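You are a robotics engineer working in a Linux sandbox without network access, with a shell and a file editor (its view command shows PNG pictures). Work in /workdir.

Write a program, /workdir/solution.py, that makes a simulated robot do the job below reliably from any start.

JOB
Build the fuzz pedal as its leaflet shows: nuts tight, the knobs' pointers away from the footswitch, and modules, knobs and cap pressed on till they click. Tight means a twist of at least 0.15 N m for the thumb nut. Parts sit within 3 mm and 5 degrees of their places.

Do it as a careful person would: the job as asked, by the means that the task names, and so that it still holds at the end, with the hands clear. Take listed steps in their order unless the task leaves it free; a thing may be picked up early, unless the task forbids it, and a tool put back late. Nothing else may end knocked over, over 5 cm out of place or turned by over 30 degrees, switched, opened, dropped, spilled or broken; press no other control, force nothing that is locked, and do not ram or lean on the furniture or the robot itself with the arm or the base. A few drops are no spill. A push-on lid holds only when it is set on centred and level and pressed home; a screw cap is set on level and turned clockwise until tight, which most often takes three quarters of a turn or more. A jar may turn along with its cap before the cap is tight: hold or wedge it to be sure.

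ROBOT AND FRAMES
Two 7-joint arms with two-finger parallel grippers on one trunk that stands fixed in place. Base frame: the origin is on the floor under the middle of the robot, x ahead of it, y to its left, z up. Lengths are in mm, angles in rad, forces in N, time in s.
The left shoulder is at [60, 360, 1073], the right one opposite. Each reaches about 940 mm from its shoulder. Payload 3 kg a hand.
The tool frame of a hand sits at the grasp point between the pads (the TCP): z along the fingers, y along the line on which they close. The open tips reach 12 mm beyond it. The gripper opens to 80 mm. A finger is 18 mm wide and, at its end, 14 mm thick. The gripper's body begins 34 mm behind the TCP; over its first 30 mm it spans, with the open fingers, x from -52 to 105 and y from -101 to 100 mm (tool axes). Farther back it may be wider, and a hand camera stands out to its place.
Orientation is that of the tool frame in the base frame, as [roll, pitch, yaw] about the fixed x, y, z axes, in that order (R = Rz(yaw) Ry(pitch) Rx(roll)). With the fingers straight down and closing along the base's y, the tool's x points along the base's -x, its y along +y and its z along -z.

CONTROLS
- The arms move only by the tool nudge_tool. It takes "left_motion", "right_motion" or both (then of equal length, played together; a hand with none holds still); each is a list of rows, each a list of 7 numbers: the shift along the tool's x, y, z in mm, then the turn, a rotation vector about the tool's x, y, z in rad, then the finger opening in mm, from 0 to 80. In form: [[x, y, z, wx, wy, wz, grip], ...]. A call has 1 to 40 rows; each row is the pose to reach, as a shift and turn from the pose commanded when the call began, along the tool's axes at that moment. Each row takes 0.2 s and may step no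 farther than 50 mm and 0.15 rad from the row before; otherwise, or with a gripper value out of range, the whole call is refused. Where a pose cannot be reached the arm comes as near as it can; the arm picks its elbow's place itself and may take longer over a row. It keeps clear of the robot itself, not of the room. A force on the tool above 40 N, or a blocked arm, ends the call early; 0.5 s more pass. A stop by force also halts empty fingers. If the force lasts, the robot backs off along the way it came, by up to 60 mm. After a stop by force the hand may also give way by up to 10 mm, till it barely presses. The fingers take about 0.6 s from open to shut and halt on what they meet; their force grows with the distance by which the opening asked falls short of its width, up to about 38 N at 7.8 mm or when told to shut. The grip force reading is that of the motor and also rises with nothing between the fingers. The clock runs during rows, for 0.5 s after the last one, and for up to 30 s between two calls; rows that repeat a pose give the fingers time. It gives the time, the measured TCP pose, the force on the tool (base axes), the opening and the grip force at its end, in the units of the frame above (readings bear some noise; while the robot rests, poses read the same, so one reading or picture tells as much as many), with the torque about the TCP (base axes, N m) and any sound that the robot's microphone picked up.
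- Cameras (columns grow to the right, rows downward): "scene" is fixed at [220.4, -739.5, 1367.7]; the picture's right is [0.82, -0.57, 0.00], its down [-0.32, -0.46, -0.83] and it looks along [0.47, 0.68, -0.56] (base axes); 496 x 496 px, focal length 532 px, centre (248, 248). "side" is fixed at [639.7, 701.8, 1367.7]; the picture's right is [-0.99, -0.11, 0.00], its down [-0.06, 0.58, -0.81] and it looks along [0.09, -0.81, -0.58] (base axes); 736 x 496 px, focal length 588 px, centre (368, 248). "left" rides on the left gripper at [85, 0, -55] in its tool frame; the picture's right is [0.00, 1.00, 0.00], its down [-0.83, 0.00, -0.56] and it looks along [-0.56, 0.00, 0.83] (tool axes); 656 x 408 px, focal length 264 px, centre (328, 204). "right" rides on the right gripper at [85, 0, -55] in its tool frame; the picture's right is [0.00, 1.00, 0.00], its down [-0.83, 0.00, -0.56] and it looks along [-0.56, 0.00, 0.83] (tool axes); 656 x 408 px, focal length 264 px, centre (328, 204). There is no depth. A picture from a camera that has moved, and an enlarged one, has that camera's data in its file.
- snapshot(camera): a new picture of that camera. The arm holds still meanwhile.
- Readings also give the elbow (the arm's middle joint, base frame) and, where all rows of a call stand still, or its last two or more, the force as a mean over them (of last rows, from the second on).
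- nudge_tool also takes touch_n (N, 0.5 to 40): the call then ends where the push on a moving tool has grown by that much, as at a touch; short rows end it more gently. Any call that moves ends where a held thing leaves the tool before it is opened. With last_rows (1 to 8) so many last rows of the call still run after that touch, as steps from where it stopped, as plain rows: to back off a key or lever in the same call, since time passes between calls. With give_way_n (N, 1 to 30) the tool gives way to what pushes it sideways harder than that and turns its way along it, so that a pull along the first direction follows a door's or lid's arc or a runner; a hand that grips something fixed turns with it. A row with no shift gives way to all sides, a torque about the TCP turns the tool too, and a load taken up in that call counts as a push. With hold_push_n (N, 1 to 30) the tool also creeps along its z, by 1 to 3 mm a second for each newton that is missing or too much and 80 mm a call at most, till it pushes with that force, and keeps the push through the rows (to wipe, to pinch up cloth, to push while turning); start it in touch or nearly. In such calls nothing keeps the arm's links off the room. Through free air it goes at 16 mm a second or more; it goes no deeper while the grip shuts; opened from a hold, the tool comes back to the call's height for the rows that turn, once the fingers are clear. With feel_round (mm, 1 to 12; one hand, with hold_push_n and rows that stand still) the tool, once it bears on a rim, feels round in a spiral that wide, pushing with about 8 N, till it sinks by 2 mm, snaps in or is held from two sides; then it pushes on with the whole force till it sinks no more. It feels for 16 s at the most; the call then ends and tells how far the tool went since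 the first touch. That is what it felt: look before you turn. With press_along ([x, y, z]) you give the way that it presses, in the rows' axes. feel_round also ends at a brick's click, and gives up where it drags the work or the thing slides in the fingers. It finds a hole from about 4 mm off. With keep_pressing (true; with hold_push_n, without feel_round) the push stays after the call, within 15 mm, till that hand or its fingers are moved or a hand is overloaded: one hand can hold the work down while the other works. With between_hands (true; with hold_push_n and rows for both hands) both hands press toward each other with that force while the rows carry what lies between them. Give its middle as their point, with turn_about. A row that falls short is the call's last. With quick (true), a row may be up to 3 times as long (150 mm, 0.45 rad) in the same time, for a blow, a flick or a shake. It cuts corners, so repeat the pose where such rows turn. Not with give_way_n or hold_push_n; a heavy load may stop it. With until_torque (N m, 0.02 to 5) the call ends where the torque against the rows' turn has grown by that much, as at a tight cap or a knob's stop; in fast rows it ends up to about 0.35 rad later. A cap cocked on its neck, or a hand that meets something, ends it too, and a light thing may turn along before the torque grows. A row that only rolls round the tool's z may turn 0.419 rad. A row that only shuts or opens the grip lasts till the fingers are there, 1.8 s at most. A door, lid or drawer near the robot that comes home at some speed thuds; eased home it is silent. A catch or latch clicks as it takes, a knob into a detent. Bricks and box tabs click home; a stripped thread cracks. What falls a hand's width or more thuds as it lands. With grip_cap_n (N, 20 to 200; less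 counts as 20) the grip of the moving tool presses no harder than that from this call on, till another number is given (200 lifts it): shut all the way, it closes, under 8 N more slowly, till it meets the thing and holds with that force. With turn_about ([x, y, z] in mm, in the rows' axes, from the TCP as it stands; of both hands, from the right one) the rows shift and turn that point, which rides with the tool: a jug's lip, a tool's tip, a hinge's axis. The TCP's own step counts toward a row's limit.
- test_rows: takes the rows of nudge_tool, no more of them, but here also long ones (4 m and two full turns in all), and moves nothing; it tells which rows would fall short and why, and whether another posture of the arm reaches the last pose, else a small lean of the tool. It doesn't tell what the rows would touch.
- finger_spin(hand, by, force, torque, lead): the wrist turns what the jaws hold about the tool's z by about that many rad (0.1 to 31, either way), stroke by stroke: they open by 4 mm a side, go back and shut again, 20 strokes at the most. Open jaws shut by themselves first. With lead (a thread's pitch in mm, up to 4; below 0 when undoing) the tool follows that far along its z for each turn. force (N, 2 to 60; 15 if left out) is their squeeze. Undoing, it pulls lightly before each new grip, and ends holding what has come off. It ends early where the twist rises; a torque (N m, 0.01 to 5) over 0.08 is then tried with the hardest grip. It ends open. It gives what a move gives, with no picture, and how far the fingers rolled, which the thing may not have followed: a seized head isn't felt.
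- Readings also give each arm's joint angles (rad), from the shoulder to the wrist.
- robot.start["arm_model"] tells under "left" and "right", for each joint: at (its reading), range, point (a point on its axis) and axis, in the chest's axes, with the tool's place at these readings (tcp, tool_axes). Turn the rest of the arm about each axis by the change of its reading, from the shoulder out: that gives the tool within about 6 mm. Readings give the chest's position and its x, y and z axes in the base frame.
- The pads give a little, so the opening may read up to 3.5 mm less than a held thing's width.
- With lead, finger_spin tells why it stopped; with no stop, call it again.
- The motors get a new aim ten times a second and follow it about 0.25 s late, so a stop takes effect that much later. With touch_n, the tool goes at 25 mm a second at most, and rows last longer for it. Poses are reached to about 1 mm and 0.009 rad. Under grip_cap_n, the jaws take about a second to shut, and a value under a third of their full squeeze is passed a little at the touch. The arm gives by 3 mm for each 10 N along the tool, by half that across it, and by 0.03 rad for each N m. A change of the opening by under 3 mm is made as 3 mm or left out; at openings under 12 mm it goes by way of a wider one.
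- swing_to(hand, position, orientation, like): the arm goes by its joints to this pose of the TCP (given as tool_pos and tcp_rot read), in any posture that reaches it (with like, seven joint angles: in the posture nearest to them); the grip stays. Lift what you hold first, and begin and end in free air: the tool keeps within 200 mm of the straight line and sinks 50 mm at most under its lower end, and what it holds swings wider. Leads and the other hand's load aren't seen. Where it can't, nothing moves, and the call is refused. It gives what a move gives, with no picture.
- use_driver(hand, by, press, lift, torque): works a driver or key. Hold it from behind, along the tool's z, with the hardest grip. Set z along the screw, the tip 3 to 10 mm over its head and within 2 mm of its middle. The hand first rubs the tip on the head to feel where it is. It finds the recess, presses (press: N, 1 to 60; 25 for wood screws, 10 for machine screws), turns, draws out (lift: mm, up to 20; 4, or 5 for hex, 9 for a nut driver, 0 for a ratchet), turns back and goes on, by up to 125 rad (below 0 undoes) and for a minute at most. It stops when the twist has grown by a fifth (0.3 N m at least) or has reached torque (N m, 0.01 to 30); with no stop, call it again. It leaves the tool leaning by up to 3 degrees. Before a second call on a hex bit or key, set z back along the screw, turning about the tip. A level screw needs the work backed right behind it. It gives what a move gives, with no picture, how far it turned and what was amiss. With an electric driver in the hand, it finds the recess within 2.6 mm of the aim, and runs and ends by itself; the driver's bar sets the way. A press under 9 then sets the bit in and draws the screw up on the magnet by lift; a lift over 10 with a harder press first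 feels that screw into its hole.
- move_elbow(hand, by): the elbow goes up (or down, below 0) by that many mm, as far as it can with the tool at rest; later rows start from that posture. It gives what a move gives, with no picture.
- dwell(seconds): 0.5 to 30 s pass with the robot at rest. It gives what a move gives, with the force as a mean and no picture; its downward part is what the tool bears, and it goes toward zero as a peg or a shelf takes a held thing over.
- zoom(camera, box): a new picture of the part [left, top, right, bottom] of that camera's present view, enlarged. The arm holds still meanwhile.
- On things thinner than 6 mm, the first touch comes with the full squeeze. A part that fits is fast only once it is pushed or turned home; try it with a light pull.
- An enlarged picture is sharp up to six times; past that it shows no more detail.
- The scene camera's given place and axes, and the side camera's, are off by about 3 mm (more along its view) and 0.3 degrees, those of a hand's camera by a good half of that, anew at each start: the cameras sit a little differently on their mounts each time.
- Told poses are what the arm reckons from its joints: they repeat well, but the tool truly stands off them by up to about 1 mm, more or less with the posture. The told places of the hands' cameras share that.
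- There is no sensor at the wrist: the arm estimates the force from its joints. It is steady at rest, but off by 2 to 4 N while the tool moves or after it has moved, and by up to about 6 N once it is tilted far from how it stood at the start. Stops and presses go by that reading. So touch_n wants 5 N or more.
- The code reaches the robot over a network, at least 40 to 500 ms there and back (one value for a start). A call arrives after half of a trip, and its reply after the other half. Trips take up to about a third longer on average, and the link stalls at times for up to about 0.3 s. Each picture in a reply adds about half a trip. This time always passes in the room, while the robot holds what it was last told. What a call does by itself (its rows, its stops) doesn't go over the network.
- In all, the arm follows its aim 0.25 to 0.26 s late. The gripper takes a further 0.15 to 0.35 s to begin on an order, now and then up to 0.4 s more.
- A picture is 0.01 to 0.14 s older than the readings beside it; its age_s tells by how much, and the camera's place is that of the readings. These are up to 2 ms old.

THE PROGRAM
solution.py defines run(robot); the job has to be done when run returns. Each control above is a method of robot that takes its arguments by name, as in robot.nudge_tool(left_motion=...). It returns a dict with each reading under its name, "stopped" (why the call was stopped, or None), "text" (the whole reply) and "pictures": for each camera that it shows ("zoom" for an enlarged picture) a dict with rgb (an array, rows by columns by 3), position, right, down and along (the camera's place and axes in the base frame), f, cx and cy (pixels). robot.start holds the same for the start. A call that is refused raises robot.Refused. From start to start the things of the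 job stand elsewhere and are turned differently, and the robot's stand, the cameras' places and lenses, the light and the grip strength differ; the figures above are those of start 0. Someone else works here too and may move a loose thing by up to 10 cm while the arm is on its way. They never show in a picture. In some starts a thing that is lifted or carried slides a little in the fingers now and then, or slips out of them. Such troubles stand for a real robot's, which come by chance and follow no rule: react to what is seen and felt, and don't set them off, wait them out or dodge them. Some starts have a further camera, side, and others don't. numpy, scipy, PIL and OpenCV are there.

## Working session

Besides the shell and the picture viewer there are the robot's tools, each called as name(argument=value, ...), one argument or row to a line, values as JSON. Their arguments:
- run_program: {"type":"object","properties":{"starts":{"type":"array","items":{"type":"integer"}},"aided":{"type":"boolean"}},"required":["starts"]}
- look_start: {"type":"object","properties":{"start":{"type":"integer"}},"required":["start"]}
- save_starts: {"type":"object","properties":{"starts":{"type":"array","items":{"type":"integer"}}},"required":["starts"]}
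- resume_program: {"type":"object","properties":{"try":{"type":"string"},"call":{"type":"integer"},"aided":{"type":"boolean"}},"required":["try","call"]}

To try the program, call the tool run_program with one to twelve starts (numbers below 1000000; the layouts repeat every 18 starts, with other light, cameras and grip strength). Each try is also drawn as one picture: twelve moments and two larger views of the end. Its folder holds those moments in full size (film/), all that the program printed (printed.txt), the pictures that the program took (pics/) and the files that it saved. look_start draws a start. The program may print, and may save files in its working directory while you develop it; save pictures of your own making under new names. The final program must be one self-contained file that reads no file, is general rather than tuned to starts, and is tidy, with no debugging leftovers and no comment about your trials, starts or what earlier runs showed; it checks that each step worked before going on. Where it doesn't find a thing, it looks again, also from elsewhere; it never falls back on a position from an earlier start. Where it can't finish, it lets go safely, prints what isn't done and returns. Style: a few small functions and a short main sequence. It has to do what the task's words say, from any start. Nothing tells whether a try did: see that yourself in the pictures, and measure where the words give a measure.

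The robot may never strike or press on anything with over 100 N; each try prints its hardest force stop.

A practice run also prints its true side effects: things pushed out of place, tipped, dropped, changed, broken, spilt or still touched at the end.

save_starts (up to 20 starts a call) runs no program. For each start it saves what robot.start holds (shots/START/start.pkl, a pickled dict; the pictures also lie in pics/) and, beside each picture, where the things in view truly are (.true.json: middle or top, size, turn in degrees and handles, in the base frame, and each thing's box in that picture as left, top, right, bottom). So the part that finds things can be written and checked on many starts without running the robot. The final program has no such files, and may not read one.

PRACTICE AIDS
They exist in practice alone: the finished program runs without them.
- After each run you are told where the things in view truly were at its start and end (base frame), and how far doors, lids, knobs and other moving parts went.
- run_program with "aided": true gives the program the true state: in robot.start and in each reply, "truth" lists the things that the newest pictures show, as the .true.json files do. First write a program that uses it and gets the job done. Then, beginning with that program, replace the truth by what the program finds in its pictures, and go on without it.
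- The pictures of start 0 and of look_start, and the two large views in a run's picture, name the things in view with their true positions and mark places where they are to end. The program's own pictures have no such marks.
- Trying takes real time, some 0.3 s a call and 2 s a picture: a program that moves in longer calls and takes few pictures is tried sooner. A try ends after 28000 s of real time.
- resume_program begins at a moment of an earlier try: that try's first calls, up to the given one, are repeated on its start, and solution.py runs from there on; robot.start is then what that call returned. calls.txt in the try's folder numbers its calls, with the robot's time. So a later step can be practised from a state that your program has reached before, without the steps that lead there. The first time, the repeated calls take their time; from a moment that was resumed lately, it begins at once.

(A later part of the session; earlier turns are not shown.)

View /workdir/v/m_side_0.png

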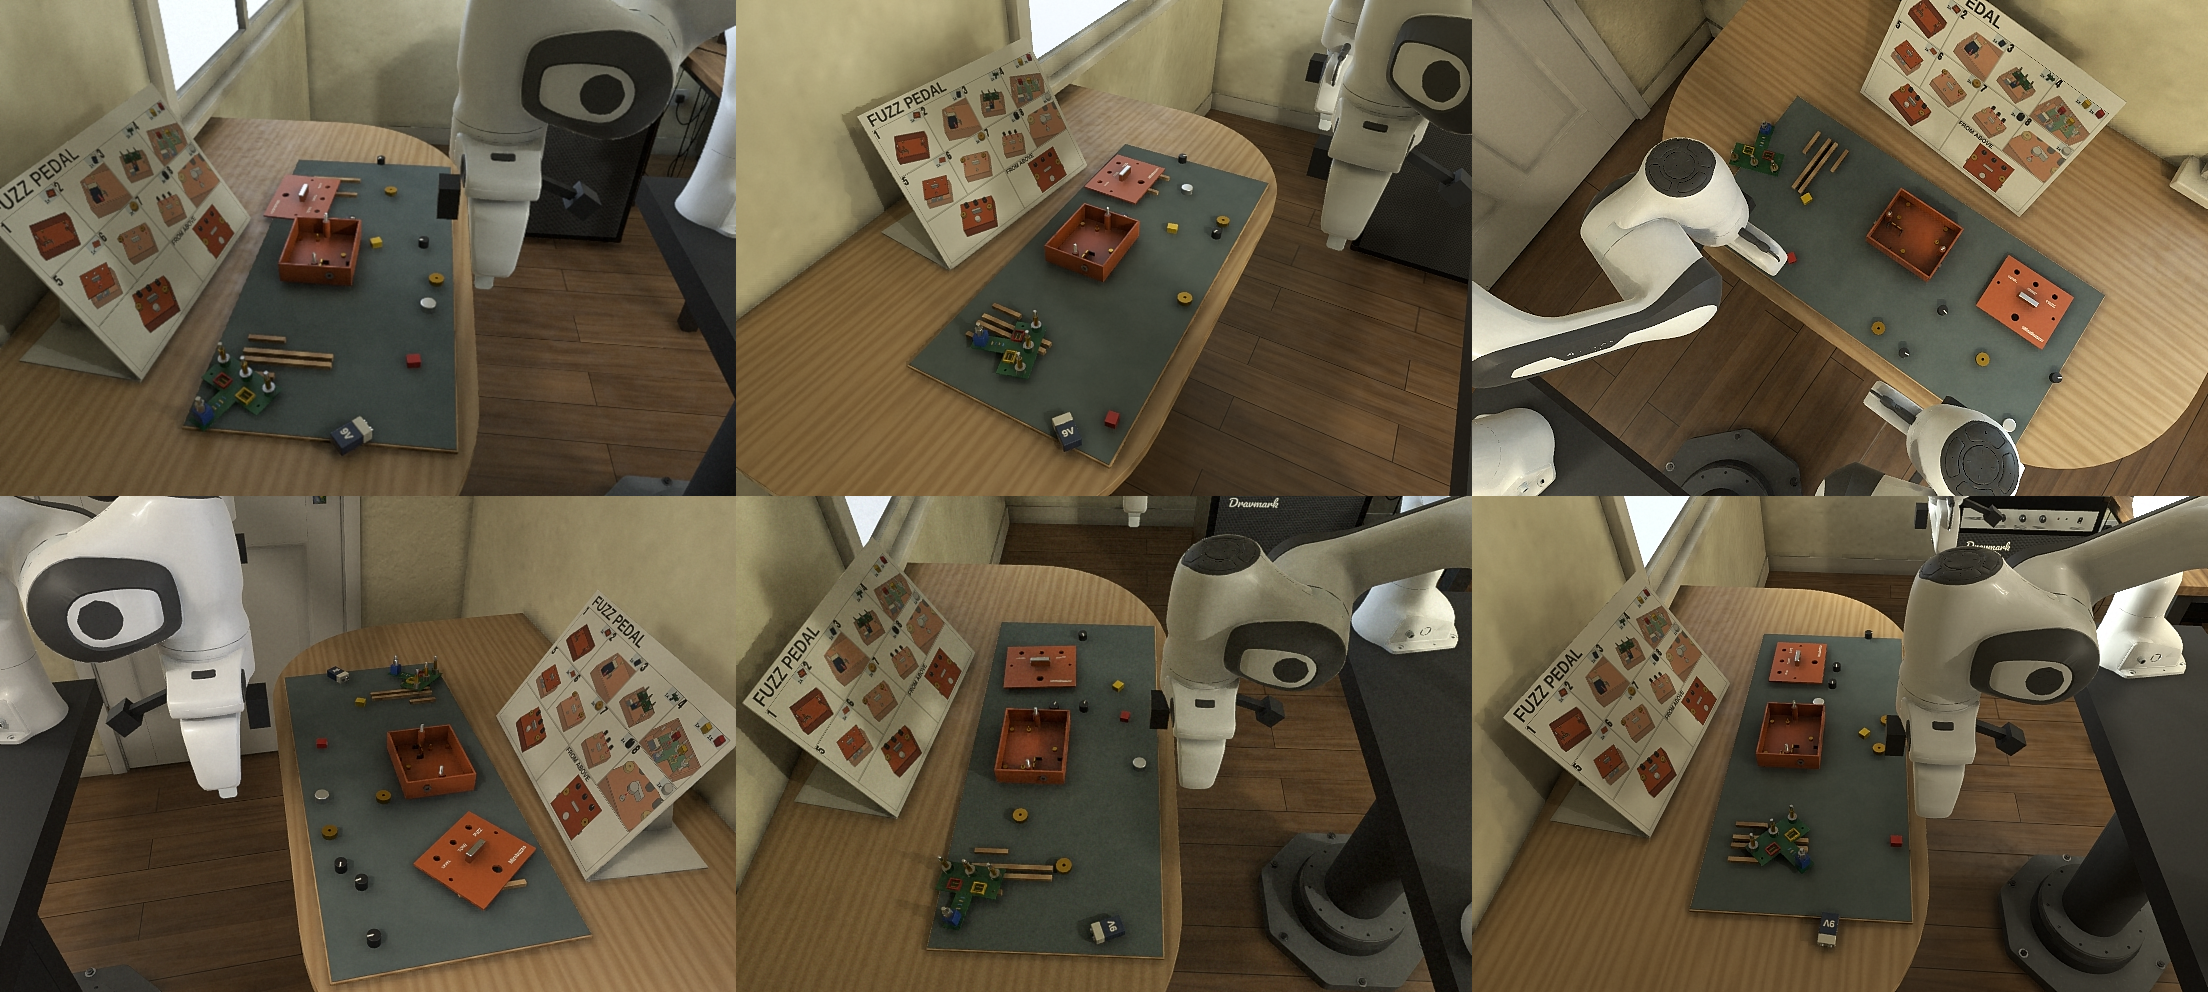

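View /workdir/v/m_left_0.png

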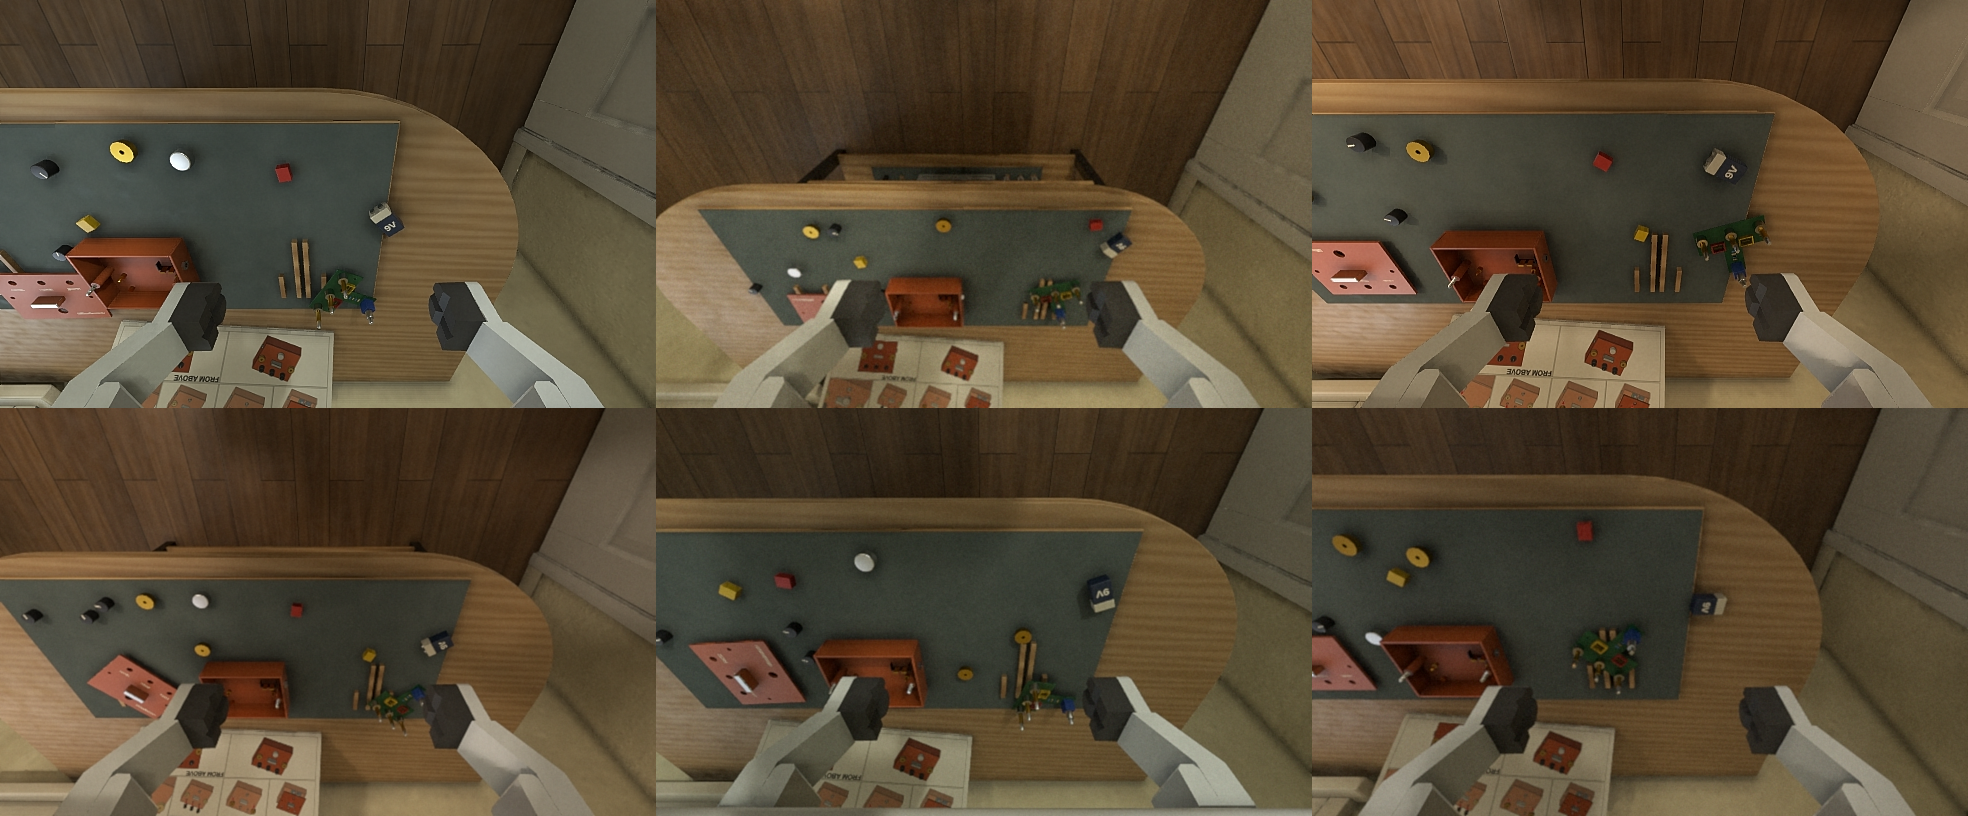

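```bash
cd /workdir; cat > solution.py <<'E'
import numpy as np, os, sys, pickle
from scipy.spatial.transform import Rotation as Rot
from PIL import Image

def pose(r, h):
    return np.array(r[h+'_tool_pos'], float), Rot.from_euler('xyz', r[h+'_tcp_rot']).as_matrix()

def down(yaw=0.0, pitch=0.0):
    return Rot.from_euler('z', yaw).as_matrix() @ Rot.from_euler('y', -pitch).as_matrix() @ np.diag([-1.,1,-1])

class B:
    def __init__(s, robot):
        s.robot=robot; s.r=robot.start
    def go(s,h,p,R,g,**k):
        p0,R0=pose(s.r,h)
        d=R0.T@(np.array(p)-p0); w=Rot.from_matrix(R0.T@R).as_rotvec()
        n=int(max(1,np.ceil(np.linalg.norm(d)/40),np.ceil(np.linalg.norm(w)/0.13)))
        rows=[[*(d*i/n),*(w*i/n),g] for i in range(1,n+1)]
        s.r=s.robot.nudge_tool(**{h+'_motion':[[float(x) for x in r] for r in rows]},**k)
        print(s.r['text'], list(s.r['pictures']))
        return s.r

def run(robot):
    print(os.getcwd(), os.path.exists('/workdir/shots'), sys.version)
    b=B(robot)
    print([m for m in dir(robot) if not m.startswith('_')])
    print(robot.start.get('truth'))
    r=robot.zoom(camera='scene', box=[300,60,496,260])
    print(r['text'], {k:{a:(v if a!='rgb' else v.shape) for a,v in p.items()} for k,p in r['pictures'].items()})
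    b.go('right',[500,-450,1100],down(),80)
    b.go('left',[800,-114,1050],down(0,0.3),80)
    r=robot.snapshot(camera='left')
    print(r['text'])
    r=robot.zoom(camera='left', box=[164,102,492,306])
    print(r['text'], {k:{a:(v if a!='rgb' else v.shape) for a,v in p.items()} for k,p in r['pictures'].items()})
    b.go('left',[780,-114,1000],down(0,0.6),80)
    r=robot.snapshot(camera='left')
    r=robot.zoom(camera='left', box=[200,100,456,306])
E
```

```text
(no output)
```

run_program(
  starts=[0],
  aided=true,
)

```text
start 0: the program ran to its end; ended at 10 s after 8 calls; force stops 0; side effects: none; picture: runs/002_start0/film.png
truly, at the start (base frame, mm): nine volt battery middle [709.0, 253.0, 757.0], turned 131.0 degrees; circuit board middle [882.0, 210.0, 774.0], turned 150.0 degrees; pedal lid middle [879.0, -303.0, 765.0], turned 85.0 degrees; red clipping module middle [639.0, 119.0, 754.0], turned -80.0 degrees; yellow clipping module middle [719.0, -164.0, 754.0], turned 115.0 degrees; thumb nut middle [609.0, -64.0, 754.0], turned -122.0 degrees; thumb nut middle [705.0, -345.0, 754.0], turned -27.0 degrees; pedal knob middle [633.0, -171.0, 756.0], turned -54.0 degrees; pedal knob middle [773.0, -227.0, 756.0], turned 81.0 degrees; pedal knob middle [737.0, -481.0, 756.0], turned -42.0 degrees; footswitch cap middle [621.0, -1.0, 754.0], turned 114.0 degrees; pedal board middle [753.0, -114.0, 748.0], turned -90.0 degrees; pedal case middle [808.0, -114.0, 776.0], turned -90.0 degrees
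truly, at the end (base frame, mm): nine volt battery middle [709.0, 253.0, 757.0], turned 131.0 degrees; circuit board middle [882.0, 210.0, 774.0], turned 150.0 degrees; pedal lid middle [879.0, -303.0, 765.0], turned 85.0 degrees; red clipping module middle [639.0, 119.0, 754.0], turned -80.0 degrees; yellow clipping module middle [719.0, -164.0, 754.0], turned 115.0 degrees; thumb nut middle [609.0, -64.0, 754.0], turned -122.0 degrees; thumb nut middle [705.0, -345.0, 754.0], turned -27.0 degrees; pedal knob middle [633.0, -171.0, 756.0], turned -54.0 degrees; pedal knob middle [773.0, -227.0, 756.0], turned 81.0 degrees; pedal knob middle [737.0, -481.0, 756.0], turned -42.0 degrees; footswitch cap middle [621.0, -1.0, 754.0], turned 114.0 degrees; pedal case middle [808.0, -114.0, 776.0], turned -90.0 degrees; pedal board middle [753.0, -114.0, 748.0], turned -90.0 degrees; pedal leaflet middle [1086.0, -34.0, 873.0], turned -96.0 degrees

right_tool_pos: [499.6, -449.4, 1100.1]
right_tcp_rot: [3.14, 0.0, 3.138]
right_wrist_force: [0.9, 1.2, -0.5]
right_ft_torque: [-0.09, 0.22, -0.17]
right_finger_gap: 80.1
right_grip_force: 0.1
right_joint angles: [-0.073, -0.323, -0.119, 2.339, -0.04, 1.124, -0.166]
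right_elbow: [37.0, -368.0, 1398.9]
right joints allow a turn about the tool's z of: [2.269, -4.189]
chest position: [-0.0, 0.1, 1072.9]
chest axes: [[1.0, -0.0001, -0.0001], [0.0001, 1.0, -0.0001], [0.0001, 0.0001, 1.0]] []
time_s: 5.5
left_tool_pos: [770.4, -77.1, 1042.9]
left_tcp_rot: [3.142, 0.262, -3.138]
left_wrist_force: [0.3, 1.6, -0.5]
left_ft_torque: [-0.12, 0.01, -0.21]
left_finger_gap: 80.1
left_grip_force: 0.0
left_joint angles: [0.559, 1.121, 0.099, 0.436, -0.239, 1.372, 0.616]
left_elbow: [327.0, 184.0, 1136.1]
left hand out of reach, approached as far as the arm can: row 9 (row 9: the arm is stretched; short by 10.0 mm and 0.0 rad)
right_tool_pos: [499.9, -449.6, 1100.0]
right_tcp_rot: [-3.14, 0.0, 3.138]
right_wrist_force: [0.1, 0.1, 0.3]
right_ft_torque: [0.02, 0.01, -0.18]
right_finger_gap: 80.1
right_grip_force: 0.1
right_joint angles: [-0.073, -0.321, -0.119, 2.337, -0.042, 1.124, -0.162]
right_elbow: [37.0, -368.0, 1398.9]
left joints allow a turn about the tool's z of: [4.363, -1.396]
chest position: [-0.0, -0.0, 1072.9]
chest axes: [[1.0, 0.0, 0.0], [0.0, 1.0, 0.0], [0.0, 0.0, 1.0]] []
taken
2.00 times; it has an f, cx and cy of its own {'zoom': {'position': array([ 674.4,  -77.2, 1074.2]), 'right': array([ 0.0012,  1.    , -0.0014]), 'down': array([6.535e-01, 3.000e-04, 7.570e-01]), 'along': array([ 0.757 , -0.0018, -0.6535]), 'f': 527.9, 'cx': 328.0, 'cy': 204.0, 'age_s': 0.106, 'rgb': (408, 656, 3)}}
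time_s: 8.7
left_tool_pos: [779.9, -114.4, 1000.3]
left_tcp_rot: [3.14, 0.6, 3.14]
left_wrist_force: [-1.2, 0.7, -0.9]
left_ft_torque: [0.06, -0.19, -0.09]
left_finger_gap: 80.1
left_grip_force: 0.0
left_joint angles: [0.654, 0.92, -0.047, 1.014, -0.45, 0.761, 0.894]
left_elbow: [301.0, 180.1, 1199.0]
right_tool_pos: [499.9, -449.7, 1099.9]
right_tcp_rot: [-3.14, 0.0, 3.138]
right_wrist_force: [0.9, 0.4, 0.2]
right_ft_torque: [-0.12, 0.2, -0.19]
right_finger_gap: 80.1
right_grip_force: 0.1
right_joint angles: [-0.073, -0.321, -0.119, 2.337, -0.042, 1.124, -0.162]
right_elbow: [37.0, -368.0, 1398.9]
left joints allow a turn about the tool's z of: [4.712, -1.396]
chest position: [-0.0, -0.1, 1072.9]
chest axes: [[1.0, 0.0, 0.0], [0.0, 1.0, 0.0001], [0.0, -0.0001, 1.0]] []
```

```bash
cd /workdir; ls -R runs/002_start0; cat runs/002_start0/printed.txt | head -40; cat runs/002_start0/calls.txt
```

```text
runs/002_start0:
calls.txt
film
film.png
pics
printed.txt
solution.py

runs/002_start0/film:
00_0s.png
01_0s.png
02_0s.png
03_6s.png
04_6s.png
05_6s.png
06_6s.png
07_6s.png
08_6s.png
09_10s.png
10_10s.png
11_10s.png

runs/002_start0/pics:
000_left.json
000_left.png
000_right.json
000_right.png
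000_scene.json
000_scene.png
000_side.json
000_side.png
001_zoom.json
001_zoom.png
005_left.json
005_left.png
006_zoom.json
006_zoom.png
008_left.json
008_left.png
009_zoom.json
009_zoom.png
/workdir/runs/002_start0 True 3.13.15 (main, Aug  5 2026, 12:25:43) [GCC 15.3.0]
['Refused', 'start']
[{'name': 'nine volt battery', 'centre': [709.0, 253.0, 757.0], 'size': [26.0, 48.0, 17.0], 'yaw': 131.0, 'tilt': 0, 'foot_top_z': [748.0, 765.0]}, {'name': 'circuit board', 'centre': [882.0, 210.0, 774.0], 'size': [104.0, 105.0, 44.0], 'yaw': 150.0, 'tilt': 5, 'foot_top_z': [746.0, 803.0]}, {'name': 'pedal lid', 'centre': [879.0, -303.0, 765.0], 'size': [145.0, 120.0, 22.0], 'yaw': 85.0, 'tilt': 5, 'foot_top_z': [748.0, 782.0]}, {'name': 'red clipping module', 'centre': [639.0, 119.0, 754.0], 'size': [16.0, 12.0, 19.0], 'yaw': -80.0, 'tilt': 90, 'foot_top_z': [748.0, 760.0]}, {'name': 'yellow clipping module', 'centre': [719.0, -164.0, 754.0], 'size': [16.0, 12.0, 19.0], 'yaw': 115.0, 'tilt': 90, 'foot_top_z': [748.0, 760.0]}, {'name': 'thumb nut', 'centre': [609.0, -64.0, 754.0], 'size': [25.0, 25.0, 13.0], 'yaw': -122.0, 'tilt': 0, 'foot_top_z': [748.0, 761.0]}, {'name': 'thumb nut', 'centre': [705.0, -345.0, 754.0], 'size': [25.0, 25.0, 13.0], 'yaw': -27.0, 'tilt': 0, 'foot_top_z': [748.0, 761.0]}, {'name': 'pedal knob', 'centre': [633.0, -171.0, 756.0], 'size': [19.0, 19.0, 16.0], 'yaw': -54.0, 'tilt': 0, 'foot_top_z': [748.0, 764.0]}, {'name': 'pedal knob', 'centre': [773.0, -227.0, 756.0], 'size': [19.0, 19.0, 16.0], 'yaw': 81.0, 'tilt': 0, 'foot_top_z': [748.0, 764.0]}, {'name': 'pedal knob', 'centre': [737.0, -481.0, 756.0], 'size': [19.0, 19.0, 16.0], 'yaw': -42.0, 'tilt': 0, 'foot_top_z': [748.0, 764.0]}, {'name': 'footswitch cap', 'centre': [621.0, -1.0, 754.0], 'size': [24.0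, 24.0, 13.0], 'yaw': 114.0, 'tilt': 0, 'foot_top_z': [748.0, 761.0]}, {'name': 'pedal board', 'centre': [753.0, -114.0, 748.0], 'size': [740.0, 350.0, 16.0], 'yaw': -90.0, 'tilt': 0, 'foot_top_z': [740.0, 756.0]}, {'name': 'pedal case', 'centre': [808.0, -114.0, 776.0], 'size': [153.0, 120.0, 56.0], 'yaw': -90.0, 'tilt': 0, 'foot_top_z': [748.0, 804.0]}]
2.48 times; it has an f, cx and cy of its own {'zoom': {'position': array([ 220.4, -739.5, 1367.7]), 'right': array([ 0.823, -0.568,  0.   ]), 'down': array([-0.3172, -0.4596, -0.8296]), 'along': array([ 0.4712,  0.6827, -0.5584]), 'f': 1320.2, 'cx': -119.0, 'cy': 466.2, 'age_s': 0.136, 'rgb': (496, 496, 3)}}
time_s: 2.2
left_tool_pos: [573.2, 172.5, 993.3]
left_tcp_rot: [-3.142, 0.0, 3.14]
left_wrist_force: [-0.1, 0.5, -0.4]
left_ft_torque: [-0.05, 0.03, -0.07]
left_finger_gap: 80.1
left_grip_force: 0.2
left_joint angles: [0.218, 0.087, 0.134, 2.173, -0.016, 0.881, 0.361]
left_elbow: [164.0, 326.0, 1381.0]
right_tool_pos: [499.6, -449.4, 1100.1]
right_tcp_rot: [3.14, 0.0, 3.138]
right_wrist_force: [0.9, 1.2, -0.5]
right_ft_torque: [-0.09, 0.22, -0.17]
right_finger_gap: 80.1
right_grip_force: 0.1
right_joint angles: [-0.073, -0.323, -0.119, 2.339, -0.04, 1.124, -0.166]
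right_elbow: [37.0, -368.0, 1398.9]
right joints allow a turn about the tool's z of: [2.269, -4.189]
chest position: [-0.0, 0.1, 1072.9]
chest axes: [[1.0, -0.0001, -0.0001], [0.0001, 1.0, -0.0001], [0.0001, 0.0001, 1.0]] []
time_s: 5.5
left_tool_pos: [770.4, -77.1, 1042.9]
left_tcp_rot: [3.142, 0.262, -3.138]
left_wrist_force: [0.3, 1.6, -0.5]
left_ft_torque: [-0.12, 0.01, -0.21]
left_finger_gap: 80.1
left_grip_force: 0.0
left_joint angles: [0.559, 1.121, 0.099, 0.436, -0.239, 1.372, 0.616]
left_elbow: [327.0, 184.0, 1136.1]
left hand out of reach, approached as far as the arm can: row 9 (row 9: the arm is stretched; short by 10.0 mm and 0.0 rad)
right_tool_pos: [499.9, -449.6, 1100.0]
right_tcp_rot: [-3.14, 0.0, 3.138]
right_wrist_force: [0.1, 0.1, 0.3]
right_ft_torque: [0.02, 0.01, -0.18]
right_finger_gap: 80.1
right_grip_force: 0.1
1 0.3 s zoom
2 2.2 s nudge_tool
3 5.5 s nudge_tool
4 6.0 s snapshot
5 6.7 s zoom
6 8.7 s nudge_tool
7 9.2 s snapshot
8 9.8 s zoom
```

View /workdir/runs/002_start0/pics/001_zoom.png

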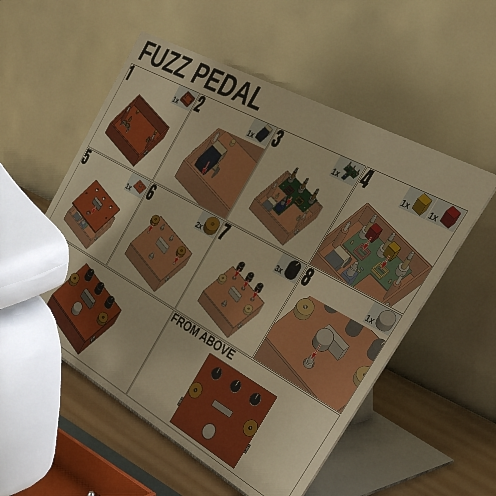

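View /workdir/runs/002_start0/pics/008_left.png

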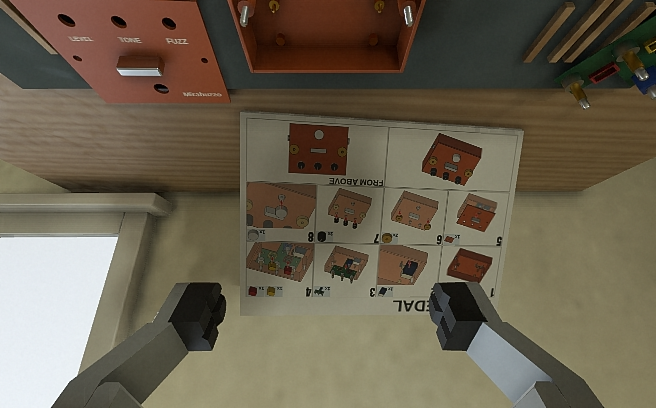

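```bash
cd /workdir; cat > dev.py <<'E'
import numpy as np, os, sys, pickle, json
from scipy.spatial.transform import Rotation as Rot
from PIL import Image
np.set_printoptions(precision=2, suppress=True, linewidth=150)
def pose(r, h):
    return np.array(r[h+'_tool_pos'], float), Rot.from_euler('xyz', r[h+'_tcp_rot']).as_matrix()
def down(yaw=0.0, pitch=0.0):
    return Rot.from_euler('z', yaw).as_matrix() @ Rot.from_euler('y', -pitch).as_matrix() @ np.diag([-1.,1,-1])
def proj(c,P):
    d=np.asarray(P,float)-c['position']; z=d@c['along']
    return np.stack([c['cx']+c['f']*(d@c['right'])/z, c['cy']+c['f']*(d@c['down'])/z],-1)
def save(name,c,flip=False):
    im=c['rgb']
    Image.fromarray(np.ascontiguousarray(im[::-1,::-1] if flip else im)).save(name+'.png')
    pickle.dump(c,open(name+'.pkl','wb'))
class B:
    def __init__(s, robot):
        s.robot=robot; s.r=robot.start
    def go(s,h,p,R,g,**k):
        p0,R0=pose(s.r,h)
        d=R0.T@(np.array(p)-p0); w=Rot.from_matrix(R0.T@R).as_rotvec()
        n=int(max(1,np.ceil(np.linalg.norm(d)/40),np.ceil(np.linalg.norm(w)/0.13)))
        rows=[[*(d*i/n),*(w*i/n),g] for i in range(1,n+1)]
        s.r=s.robot.nudge_tool(**{h+'_motion':[[float(x) for x in r] for r in rows]},**k)
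        print(h,s.r['time_s'],s.r[h+'_tool_pos'],s.r[h+'_tcp_rot'],s.r[h+'_wrist_force'],s.r[h+'_finger_gap'],s.r['stopped'],[l for l in s.r['text'].split('\n') if 'reach' in l or 'sound' in l])
        return s.r
    def snap(s,h):
        return s.robot.snapshot(camera=h)['pictures'][h]
    def zoom_at(s,h,cam,P,half):
        u,v=proj(cam,P); z=(np.asarray(P)-cam['position'])@cam['along']
        H,W=cam['rgb'].shape[:2]
        hv=half*cam['f']/z; hu=hv*W/H
        box=[int(max(0,u-hu)),int(max(0,v-hv)),int(min(W,u+hu)),int(min(H,v+hv))]
        return s.robot.zoom(camera=h,box=box)['pictures']['zoom']
E
cat > solution.py <<'E'
import sys; sys.path.insert(0,'/workdir')
from dev import *
def run(robot):
    b=B(robot)
    b.go('right',[500,-450,1100],down(),80)
    b.go('left',[780,-114,1000],down(0,0.6),80)
    b.go('left',[880,-30,960],down(0,0.6),80)
    c=b.snap('left'); save('leaf',c,True)
    for i in range(4):
        for j in range(3):
            pass
    b.go('left',[780,-114,1000],down(0,0.6),80)
    c=b.snap('left')
    boxes={'p1':[440,240,510,290],'p2':[372,240,448,290],'p3':[308,240,384,300],'p4':[243,238,319,300],'p5':[440,185,515,246],'p6':[378,183,450,246],'p7':[312,182,388,245],'p8':[243,180,320,244],'p9':[400,125,510,190],'p10':[265,118,375,186]}
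    for k,bx in boxes.items():
        z=robot.zoom(camera='left',box=bx)['pictures']['zoom']; save(k,z,True); print(k,z['rgb'].shape,z['f'])
E
```

```text
(no output)
```

run_program(
  starts=[0],
)

```text
start 0: the program ran to its end; ended at 18 s after 16 calls; force stops 0; side effects: none; picture: runs/003_start0/film.png
truly, at the start (base frame, mm): nine volt battery middle [709.0, 253.0, 757.0], turned 131.0 degrees; circuit board middle [882.0, 210.0, 774.0], turned 150.0 degrees; pedal lid middle [879.0, -303.0, 765.0], turned 85.0 degrees; red clipping module middle [639.0, 119.0, 754.0], turned -80.0 degrees; yellow clipping module middle [719.0, -164.0, 754.0], turned 115.0 degrees; thumb nut middle [609.0, -64.0, 754.0], turned -122.0 degrees; thumb nut middle [705.0, -345.0, 754.0], turned -27.0 degrees; pedal knob middle [633.0, -171.0, 756.0], turned -54.0 degrees; pedal knob middle [773.0, -227.0, 756.0], turned 81.0 degrees; pedal knob middle [737.0, -481.0, 756.0], turned -42.0 degrees; footswitch cap middle [621.0, -1.0, 754.0], turned 114.0 degrees; pedal board middle [753.0, -114.0, 748.0], turned -90.0 degrees; pedal case middle [808.0, -114.0, 776.0], turned -90.0 degrees
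truly, at the end (base frame, mm): nine volt battery middle [709.0, 253.0, 757.0], turned 131.0 degrees; circuit board middle [882.0, 210.0, 774.0], turned 150.0 degrees; pedal lid middle [879.0, -303.0, 765.0], turned 85.0 degrees; red clipping module middle [639.0, 119.0, 754.0], turned -80.0 degrees; yellow clipping module middle [719.0, -164.0, 754.0], turned 115.0 degrees; thumb nut middle [609.0, -64.0, 754.0], turned -122.0 degrees; thumb nut middle [705.0, -345.0, 754.0], turned -27.0 degrees; pedal knob middle [633.0, -171.0, 756.0], turned -54.0 degrees; pedal knob middle [773.0, -227.0, 756.0], turned 81.0 degrees; pedal knob middle [737.0, -481.0, 756.0], turned -42.0 degrees; footswitch cap middle [621.0, -1.0, 754.0], turned 114.0 degrees; pedal case middle [808.0, -114.0, 776.0], turned -90.0 degrees; pedal board middle [753.0, -114.0, 748.0], turned -90.0 degrees; pedal leaflet middle [1086.0, -34.0, 873.0], turned -96.0 degrees
right 1.7 [499.4, -450.0, 1100.2] [-3.142, 0.0, 3.138] [1.2, 1.2, 0.9] 80.1 None []
left 4.5 [780.0, -113.4, 1000.9] [3.14, 0.592, -3.138] [-0.4, 1.3, 0.9] 80.1 None []
left 6.4 [863.8, -43.9, 966.5] [-3.14, 0.607, 3.136] [-0.2, 1.0, 0.8] 80.1 None ['left hand out of reach, approached as far as the arm can: row 4 (row 4: the arm is stretched; short by 23.0 mm and 0.0 rad)']
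left 8.9 [780.2, -114.1, 999.4] [-3.141, 0.598, -3.136] [0.7, 0.4, -0.2] 80.1 None []
p1 (408, 656, 3) 2153.8
p2 (408, 656, 3) 2153.8
p3 (408, 656, 3) 1794.9
p4 (408, 656, 3) 1737.0
p5 (408, 656, 3) 1765.4
p6 (408, 656, 3) 1709.4
p7 (408, 656, 3) 1709.4
p8 (408, 656, 3) 1682.7
p9 (408, 656, 3) 1574.1
p10 (408, 656, 3) 1574.1
```

```bash
cd /workdir; cat > mont.py <<'E'
import sys
from PIL import Image
def mont(out,files,cols,scale=1.0):
    ims=[Image.open(f).convert('RGB') for f in files]
    if scale!=1: ims=[i.resize((int(i.width*scale),int(i.height*scale)),Image.LANCZOS) for i in ims]
    w=max(i.width for i in ims); h=max(i.height for i in ims)
    rows=(len(ims)+cols-1)//cols
    M=Image.new('RGB',(w*cols,h*rows))
    for i,im in enumerate(ims): M.paste(im,((i%cols)*w,(i//cols)*h))
    M.save(out)
if __name__=='__main__':
    mont(sys.argv[1],sys.argv[4:],int(sys.argv[2]),float(sys.argv[3]))
E
cd runs/003_start0; python3 ../../mont.py /workdir/v/a.png 2 1.3 p1.png p2.png p3.png p4.png;  python3 ../../mont.py /workdir/v/b.png 3 1 p5.png p6.png p7.png p8.png p9.png p10.png
```

```text
(no output)
```

View /workdir/v/a.png

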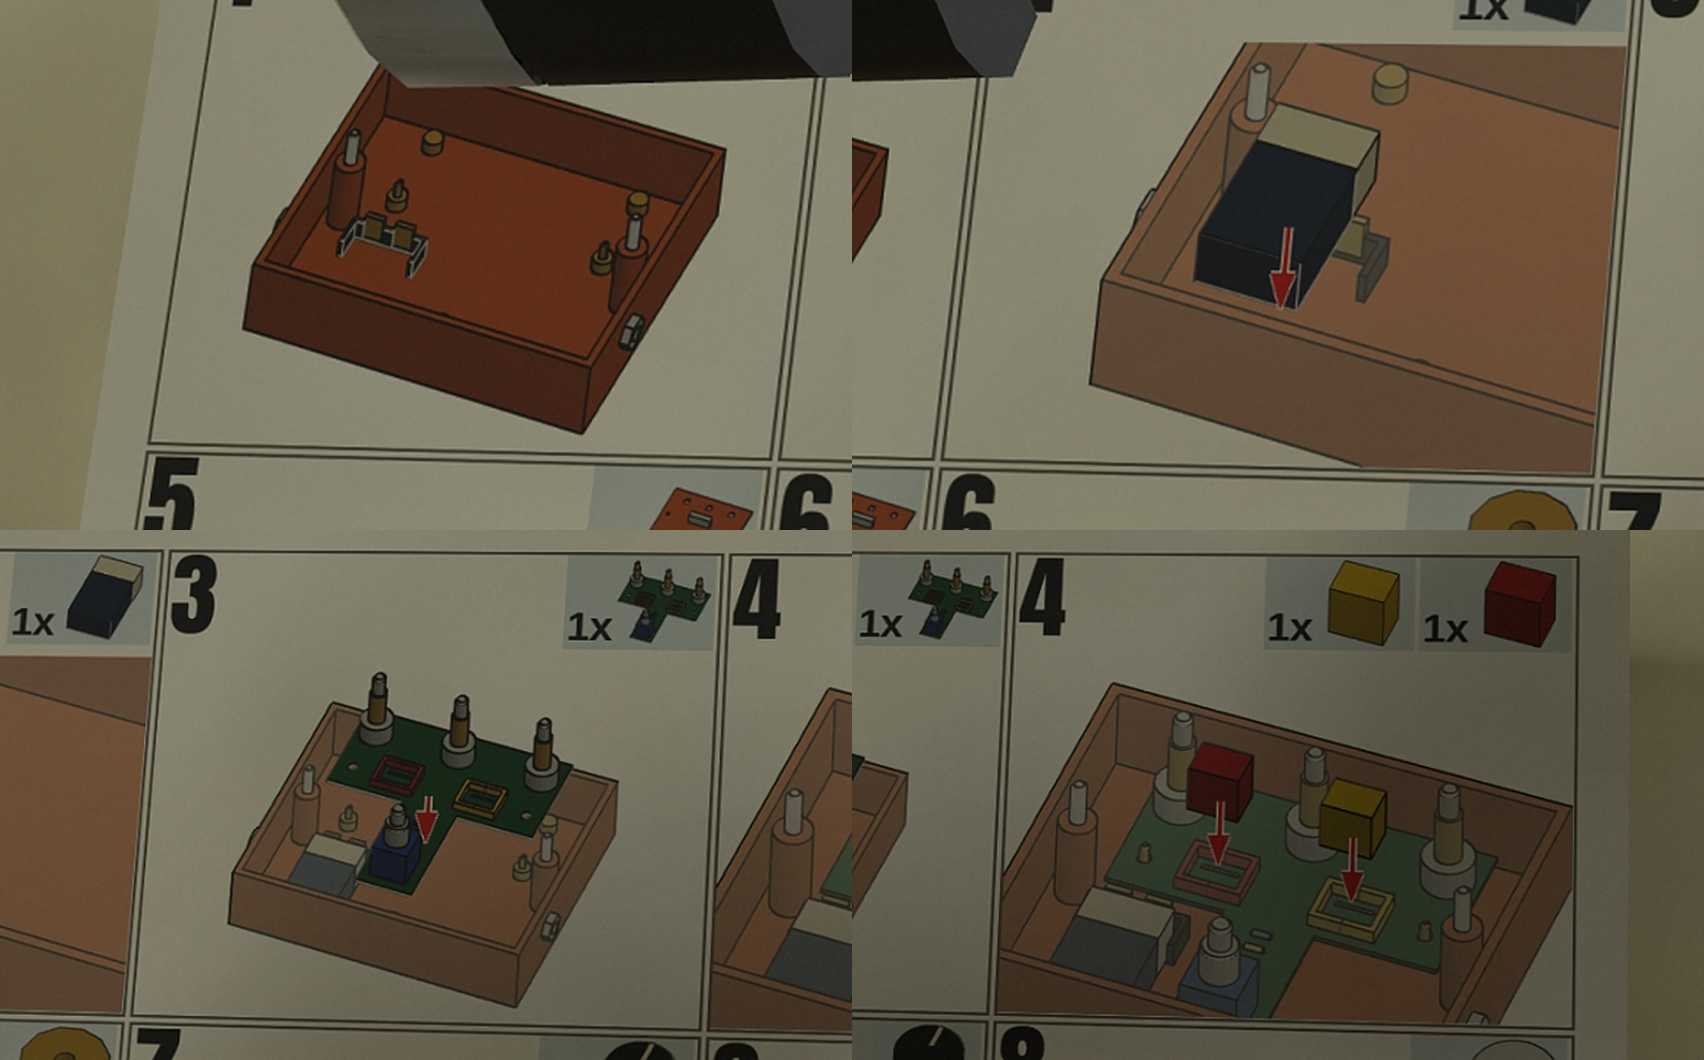

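View /workdir/v/b.png

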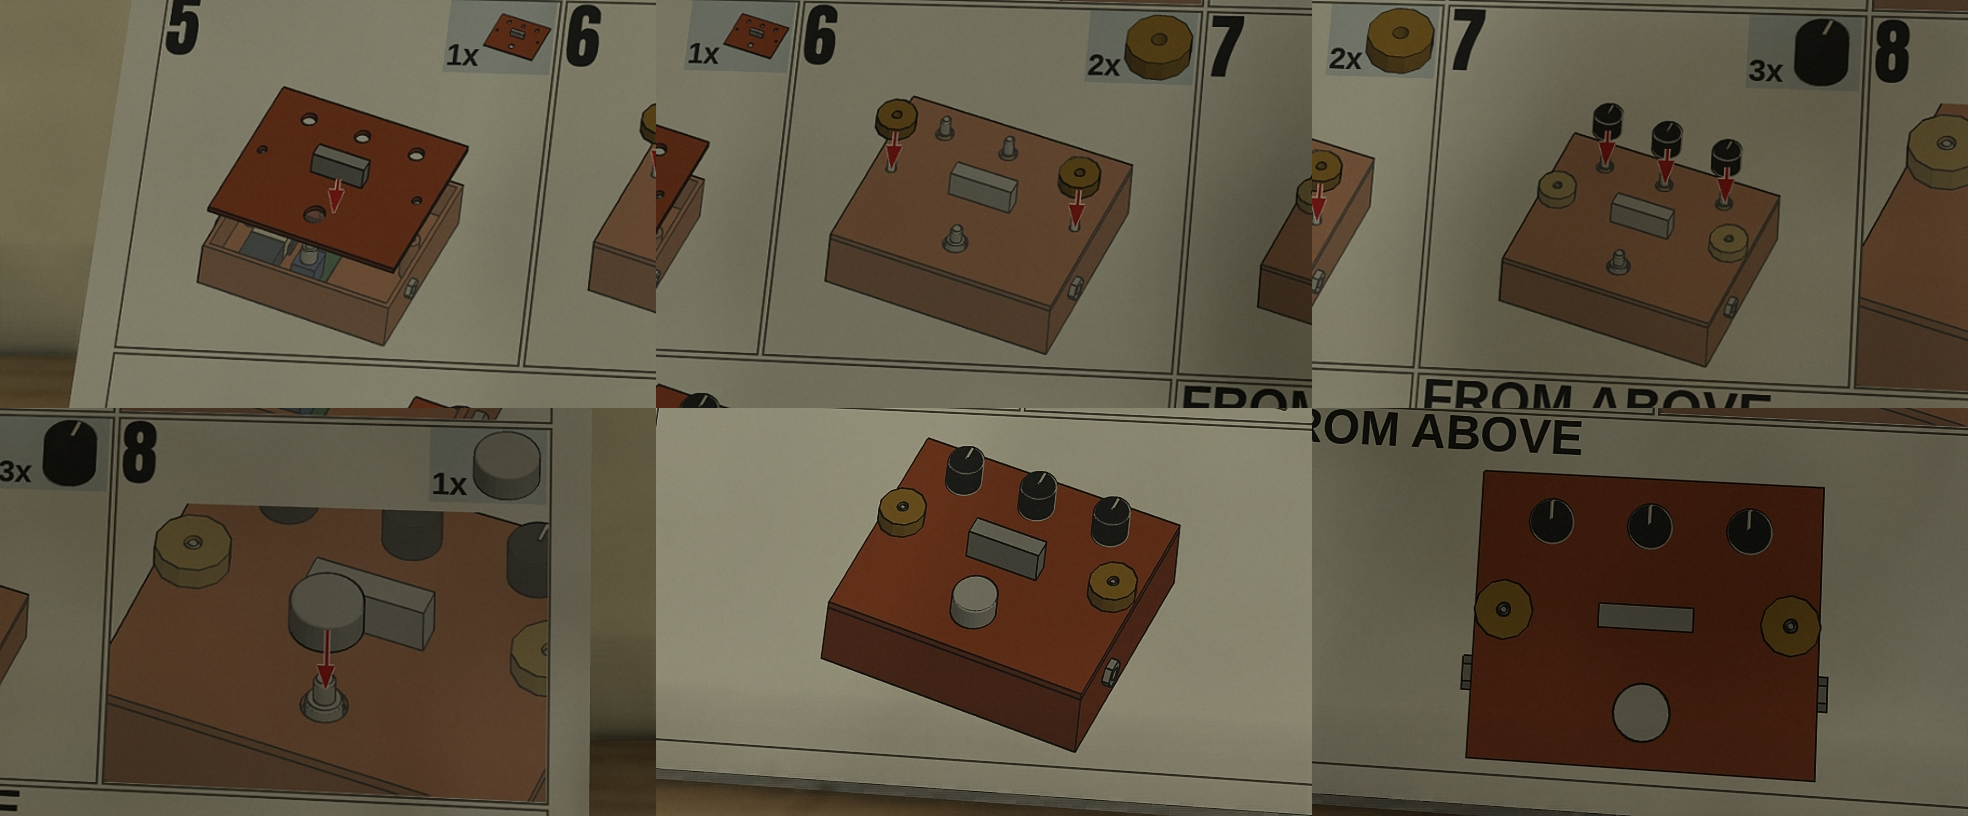

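```bash
cd /workdir; cat > solution.py <<'E'
import sys; sys.path.insert(0,'/workdir')
from dev import *
def run(robot):
    b=B(robot)
    b.go('left',[560,330,1000],down(),80)
    # case
    b.go('right',[760,-130,900],down(0.3,0.1),80)
    c=b.snap('right'); save('c0',c,True)
    save('case0',b.zoom_at('right',c,[808,-114,770],75),True)
    b.go('right',[800,-140,930],down(0.0,0.0),80)
    b.go('right',[760,-114,960],down(0.0,-0.0),80)
    c=b.snap('right'); 
    save('case1',b.zoom_at('right',c,[808,-114,770],75),True)
    b.go('right',[790,-180,900],down(1.3,0.0),80)
    c=b.snap('right'); 
    save('case2',b.zoom_at('right',c,[808,-114,770],75),True)
    b.go('right',[790,-140,900],down(2.8-0.0,0.0),80)
    c=b.snap('right'); 
    save('case3',b.zoom_at('right',c,[808,-114,770],75),True)
    b.go('right',[780,-290,900],down(1.0,0.0),80)
    b.go('right',[800,-300,880],down(0.0,0.1),80)
    c=b.snap('right'); 
    save('lid0',b.zoom_at('right',c,[879,-303,765],80),True)
    b.go('right',[690,-165,820],down(0.0,0.0),80)
    c=b.snap('right'); save('c1',c,True)
    save('ymod',b.zoom_at('right',c,[719,-164,754],20),True)
    save('knob',b.zoom_at('right',c,[633,-171,756],20),True)
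    b.go('right',[600,-40,830],down(0.0,0.0),80)
    c=b.snap('right'); 
    save('nut',b.zoom_at('right',c,[609,-64,754],20),True)
    save('cap',b.zoom_at('right',c,[621,-1,754],20),True)
    b.go('right',[600,-300,950],down(0.0,0.0),80)
    b.go('left',[690,253,830],down(),80)
    c=b.snap('left'); 
    save('bat',b.zoom_at('left',c,[709,253,757],35),True)
    b.go('left',[830,215,880],down(0,0.15),80)
    c=b.snap('left'); 
    save('brd',b.zoom_at('left',c,[882,210,770],70),True)
    b.go('left',[620,119,820],down(0,0),80)
    c=b.snap('left'); 
    save('rmod',b.zoom_at('left',c,[639,119,754],20),True)
    b.go('left',[639,150,820],down(-1.4,0),80)
    c=b.snap('left'); 
    save('rmod2',b.zoom_at('left',c,[639,119,754],20),True)
    b.go('left',[639,150,820],down(0,0),80)
    b.go('left',[639,90,820],down(1.4,0),80)
    c=b.snap('left'); 
    save('rmod3',b.zoom_at('left',c,[639,119,754],20),True)
E
```

```text
(no output)
```

run_program(
  starts=[0],
)

```text
start 0: the program ran to its end; ended at 63 s after 43 calls; force stops 0; side effects: none; picture: runs/004_start0/film.png
truly, at the start (base frame, mm): nine volt battery middle [709.0, 253.0, 757.0], turned 131.0 degrees; circuit board middle [882.0, 210.0, 774.0], turned 150.0 degrees; pedal lid middle [879.0, -303.0, 765.0], turned 85.0 degrees; red clipping module middle [639.0, 119.0, 754.0], turned -80.0 degrees; yellow clipping module middle [719.0, -164.0, 754.0], turned 115.0 degrees; thumb nut middle [609.0, -64.0, 754.0], turned -122.0 degrees; thumb nut middle [705.0, -345.0, 754.0], turned -27.0 degrees; pedal knob middle [633.0, -171.0, 756.0], turned -54.0 degrees; pedal knob middle [773.0, -227.0, 756.0], turned 81.0 degrees; pedal knob middle [737.0, -481.0, 756.0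], turned -42.0 degrees; footswitch cap middle [621.0, -1.0, 754.0], turned 114.0 degrees; pedal board middle [753.0, -114.0, 748.0], turned -90.0 degrees; pedal case middle [808.0, -114.0, 776.0], turned -90.0 degrees
truly, at the end (base frame, mm): nine volt battery middle [709.0, 253.0, 757.0], turned 131.0 degrees; circuit board middle [882.0, 210.0, 774.0], turned 150.0 degrees; pedal lid middle [879.0, -303.0, 765.0], turned 85.0 degrees; red clipping module middle [639.0, 119.0, 754.0], turned -80.0 degrees; yellow clipping module middle [719.0, -164.0, 754.0], turned 115.0 degrees; thumb nut middle [609.0, -64.0, 754.0], turned -122.0 degrees; thumb nut middle [705.0, -345.0, 754.0], turned -27.0 degrees; pedal knob middle [633.0, -171.0, 756.0], turned -54.0 degrees; pedal knob middle [773.0, -227.0, 756.0], turned 81.0 degrees; pedal knob middle [737.0, -481.0, 756.0], turned -42.0 degrees; footswitch cap middle [621.0, -1.0, 754.0], turned 114.0 degrees; pedal board middle [753.0, -114.0, 748.0], turned -90.0 degrees; pedal case middle [808.0, -114.0, 776.0], turned -90.0 degrees
left 1.6 [559.4, 330.4, 1000.2] [-3.14, 0.002, 3.138] [0.7, -0.8, 0.0] 80.1 None []
right 4.5 [759.6, -129.6, 899.5] [-3.14, 0.094, -2.84] [-0.7, -0.6, 1.4] 80.1 None []
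right 7.9 [799.8, -140.7, 930.7] [3.141, 0.002, 3.137] [-0.8, 1.7, 0.7] 80.1 None []
right 9.3 [759.6, -113.7, 959.1] [3.141, 0.005, -3.135] [-0.8, 2.0, 0.5] 80.1 None []
right 13.8 [789.7, -180.1, 900.4] [-3.14, -0.002, -1.839] [1.1, 0.4, 1.5] 80.1 None []
right 18.6 [790.4, -139.6, 899.6] [-3.14, 0.002, -0.342] [-0.5, -0.4, 0.7] 80.1 None []
right 24.0 [778.8, -290.3, 900.1] [3.14, 0.0, -2.152] [-0.3, 0.0, 0.8] 80.1 None []
right 26.5 [801.2, -300.5, 880.6] [-3.141, 0.103, -3.138] [0.9, 1.0, 0.7] 80.1 None []
right 30.0 [688.8, -165.2, 820.1] [-3.138, 0.002, 3.14] [1.2, -0.2, 1.7] 80.1 None []
right 34.3 [599.9, -40.4, 830.8] [3.138, -0.002, -3.137] [1.7, -0.1, 0.5] 80.1 None []
right 39.4 [600.1, -299.7, 950.6] [3.138, -0.005, 3.141] [-0.8, 2.4, -0.9] 80.1 None []
left 41.6 [690.8, 253.5, 830.3] [3.14, -0.002, 3.14] [-0.7, 0.7, 0.0] 80.1 None []
left 45.0 [830.0, 215.3, 880.0] [-3.14, 0.147, 3.141] [-0.9, 0.9, 0.2] 80.1 None []
left 48.8 [619.6, 117.9, 818.6] [3.142, 0.009, -3.136] [0.9, 0.3, 0.7] 80.1 None []
left 53.5 [639.3, 149.6, 820.1] [-3.135, 0.002, 1.738] [1.3, -0.2, 0.6] 80.1 None []
left 58.3 [640.0, 150.5, 820.0] [-3.141, 0.003, -3.138] [0.4, 1.1, 0.3] 80.1 None []
left 61.4 [638.9, 89.8, 820.1] [3.14, 0.007, -1.742] [-0.6, 1.6, 0.6] 80.1 None []
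```

```bash
cd /workdir/runs/004_start0; python3 ../../mont.py /workdir/v/a.png 2 1.4 case0.png case1.png case2.png case3.png;  python3 ../../mont.py /workdir/v/b.png 3 1 lid0.png brd.png bat.png ymod.png knob.png nut.png cap.png rmod.png rmod2.png rmod3.png c0.png c1.png
```

```text
(no output)
```

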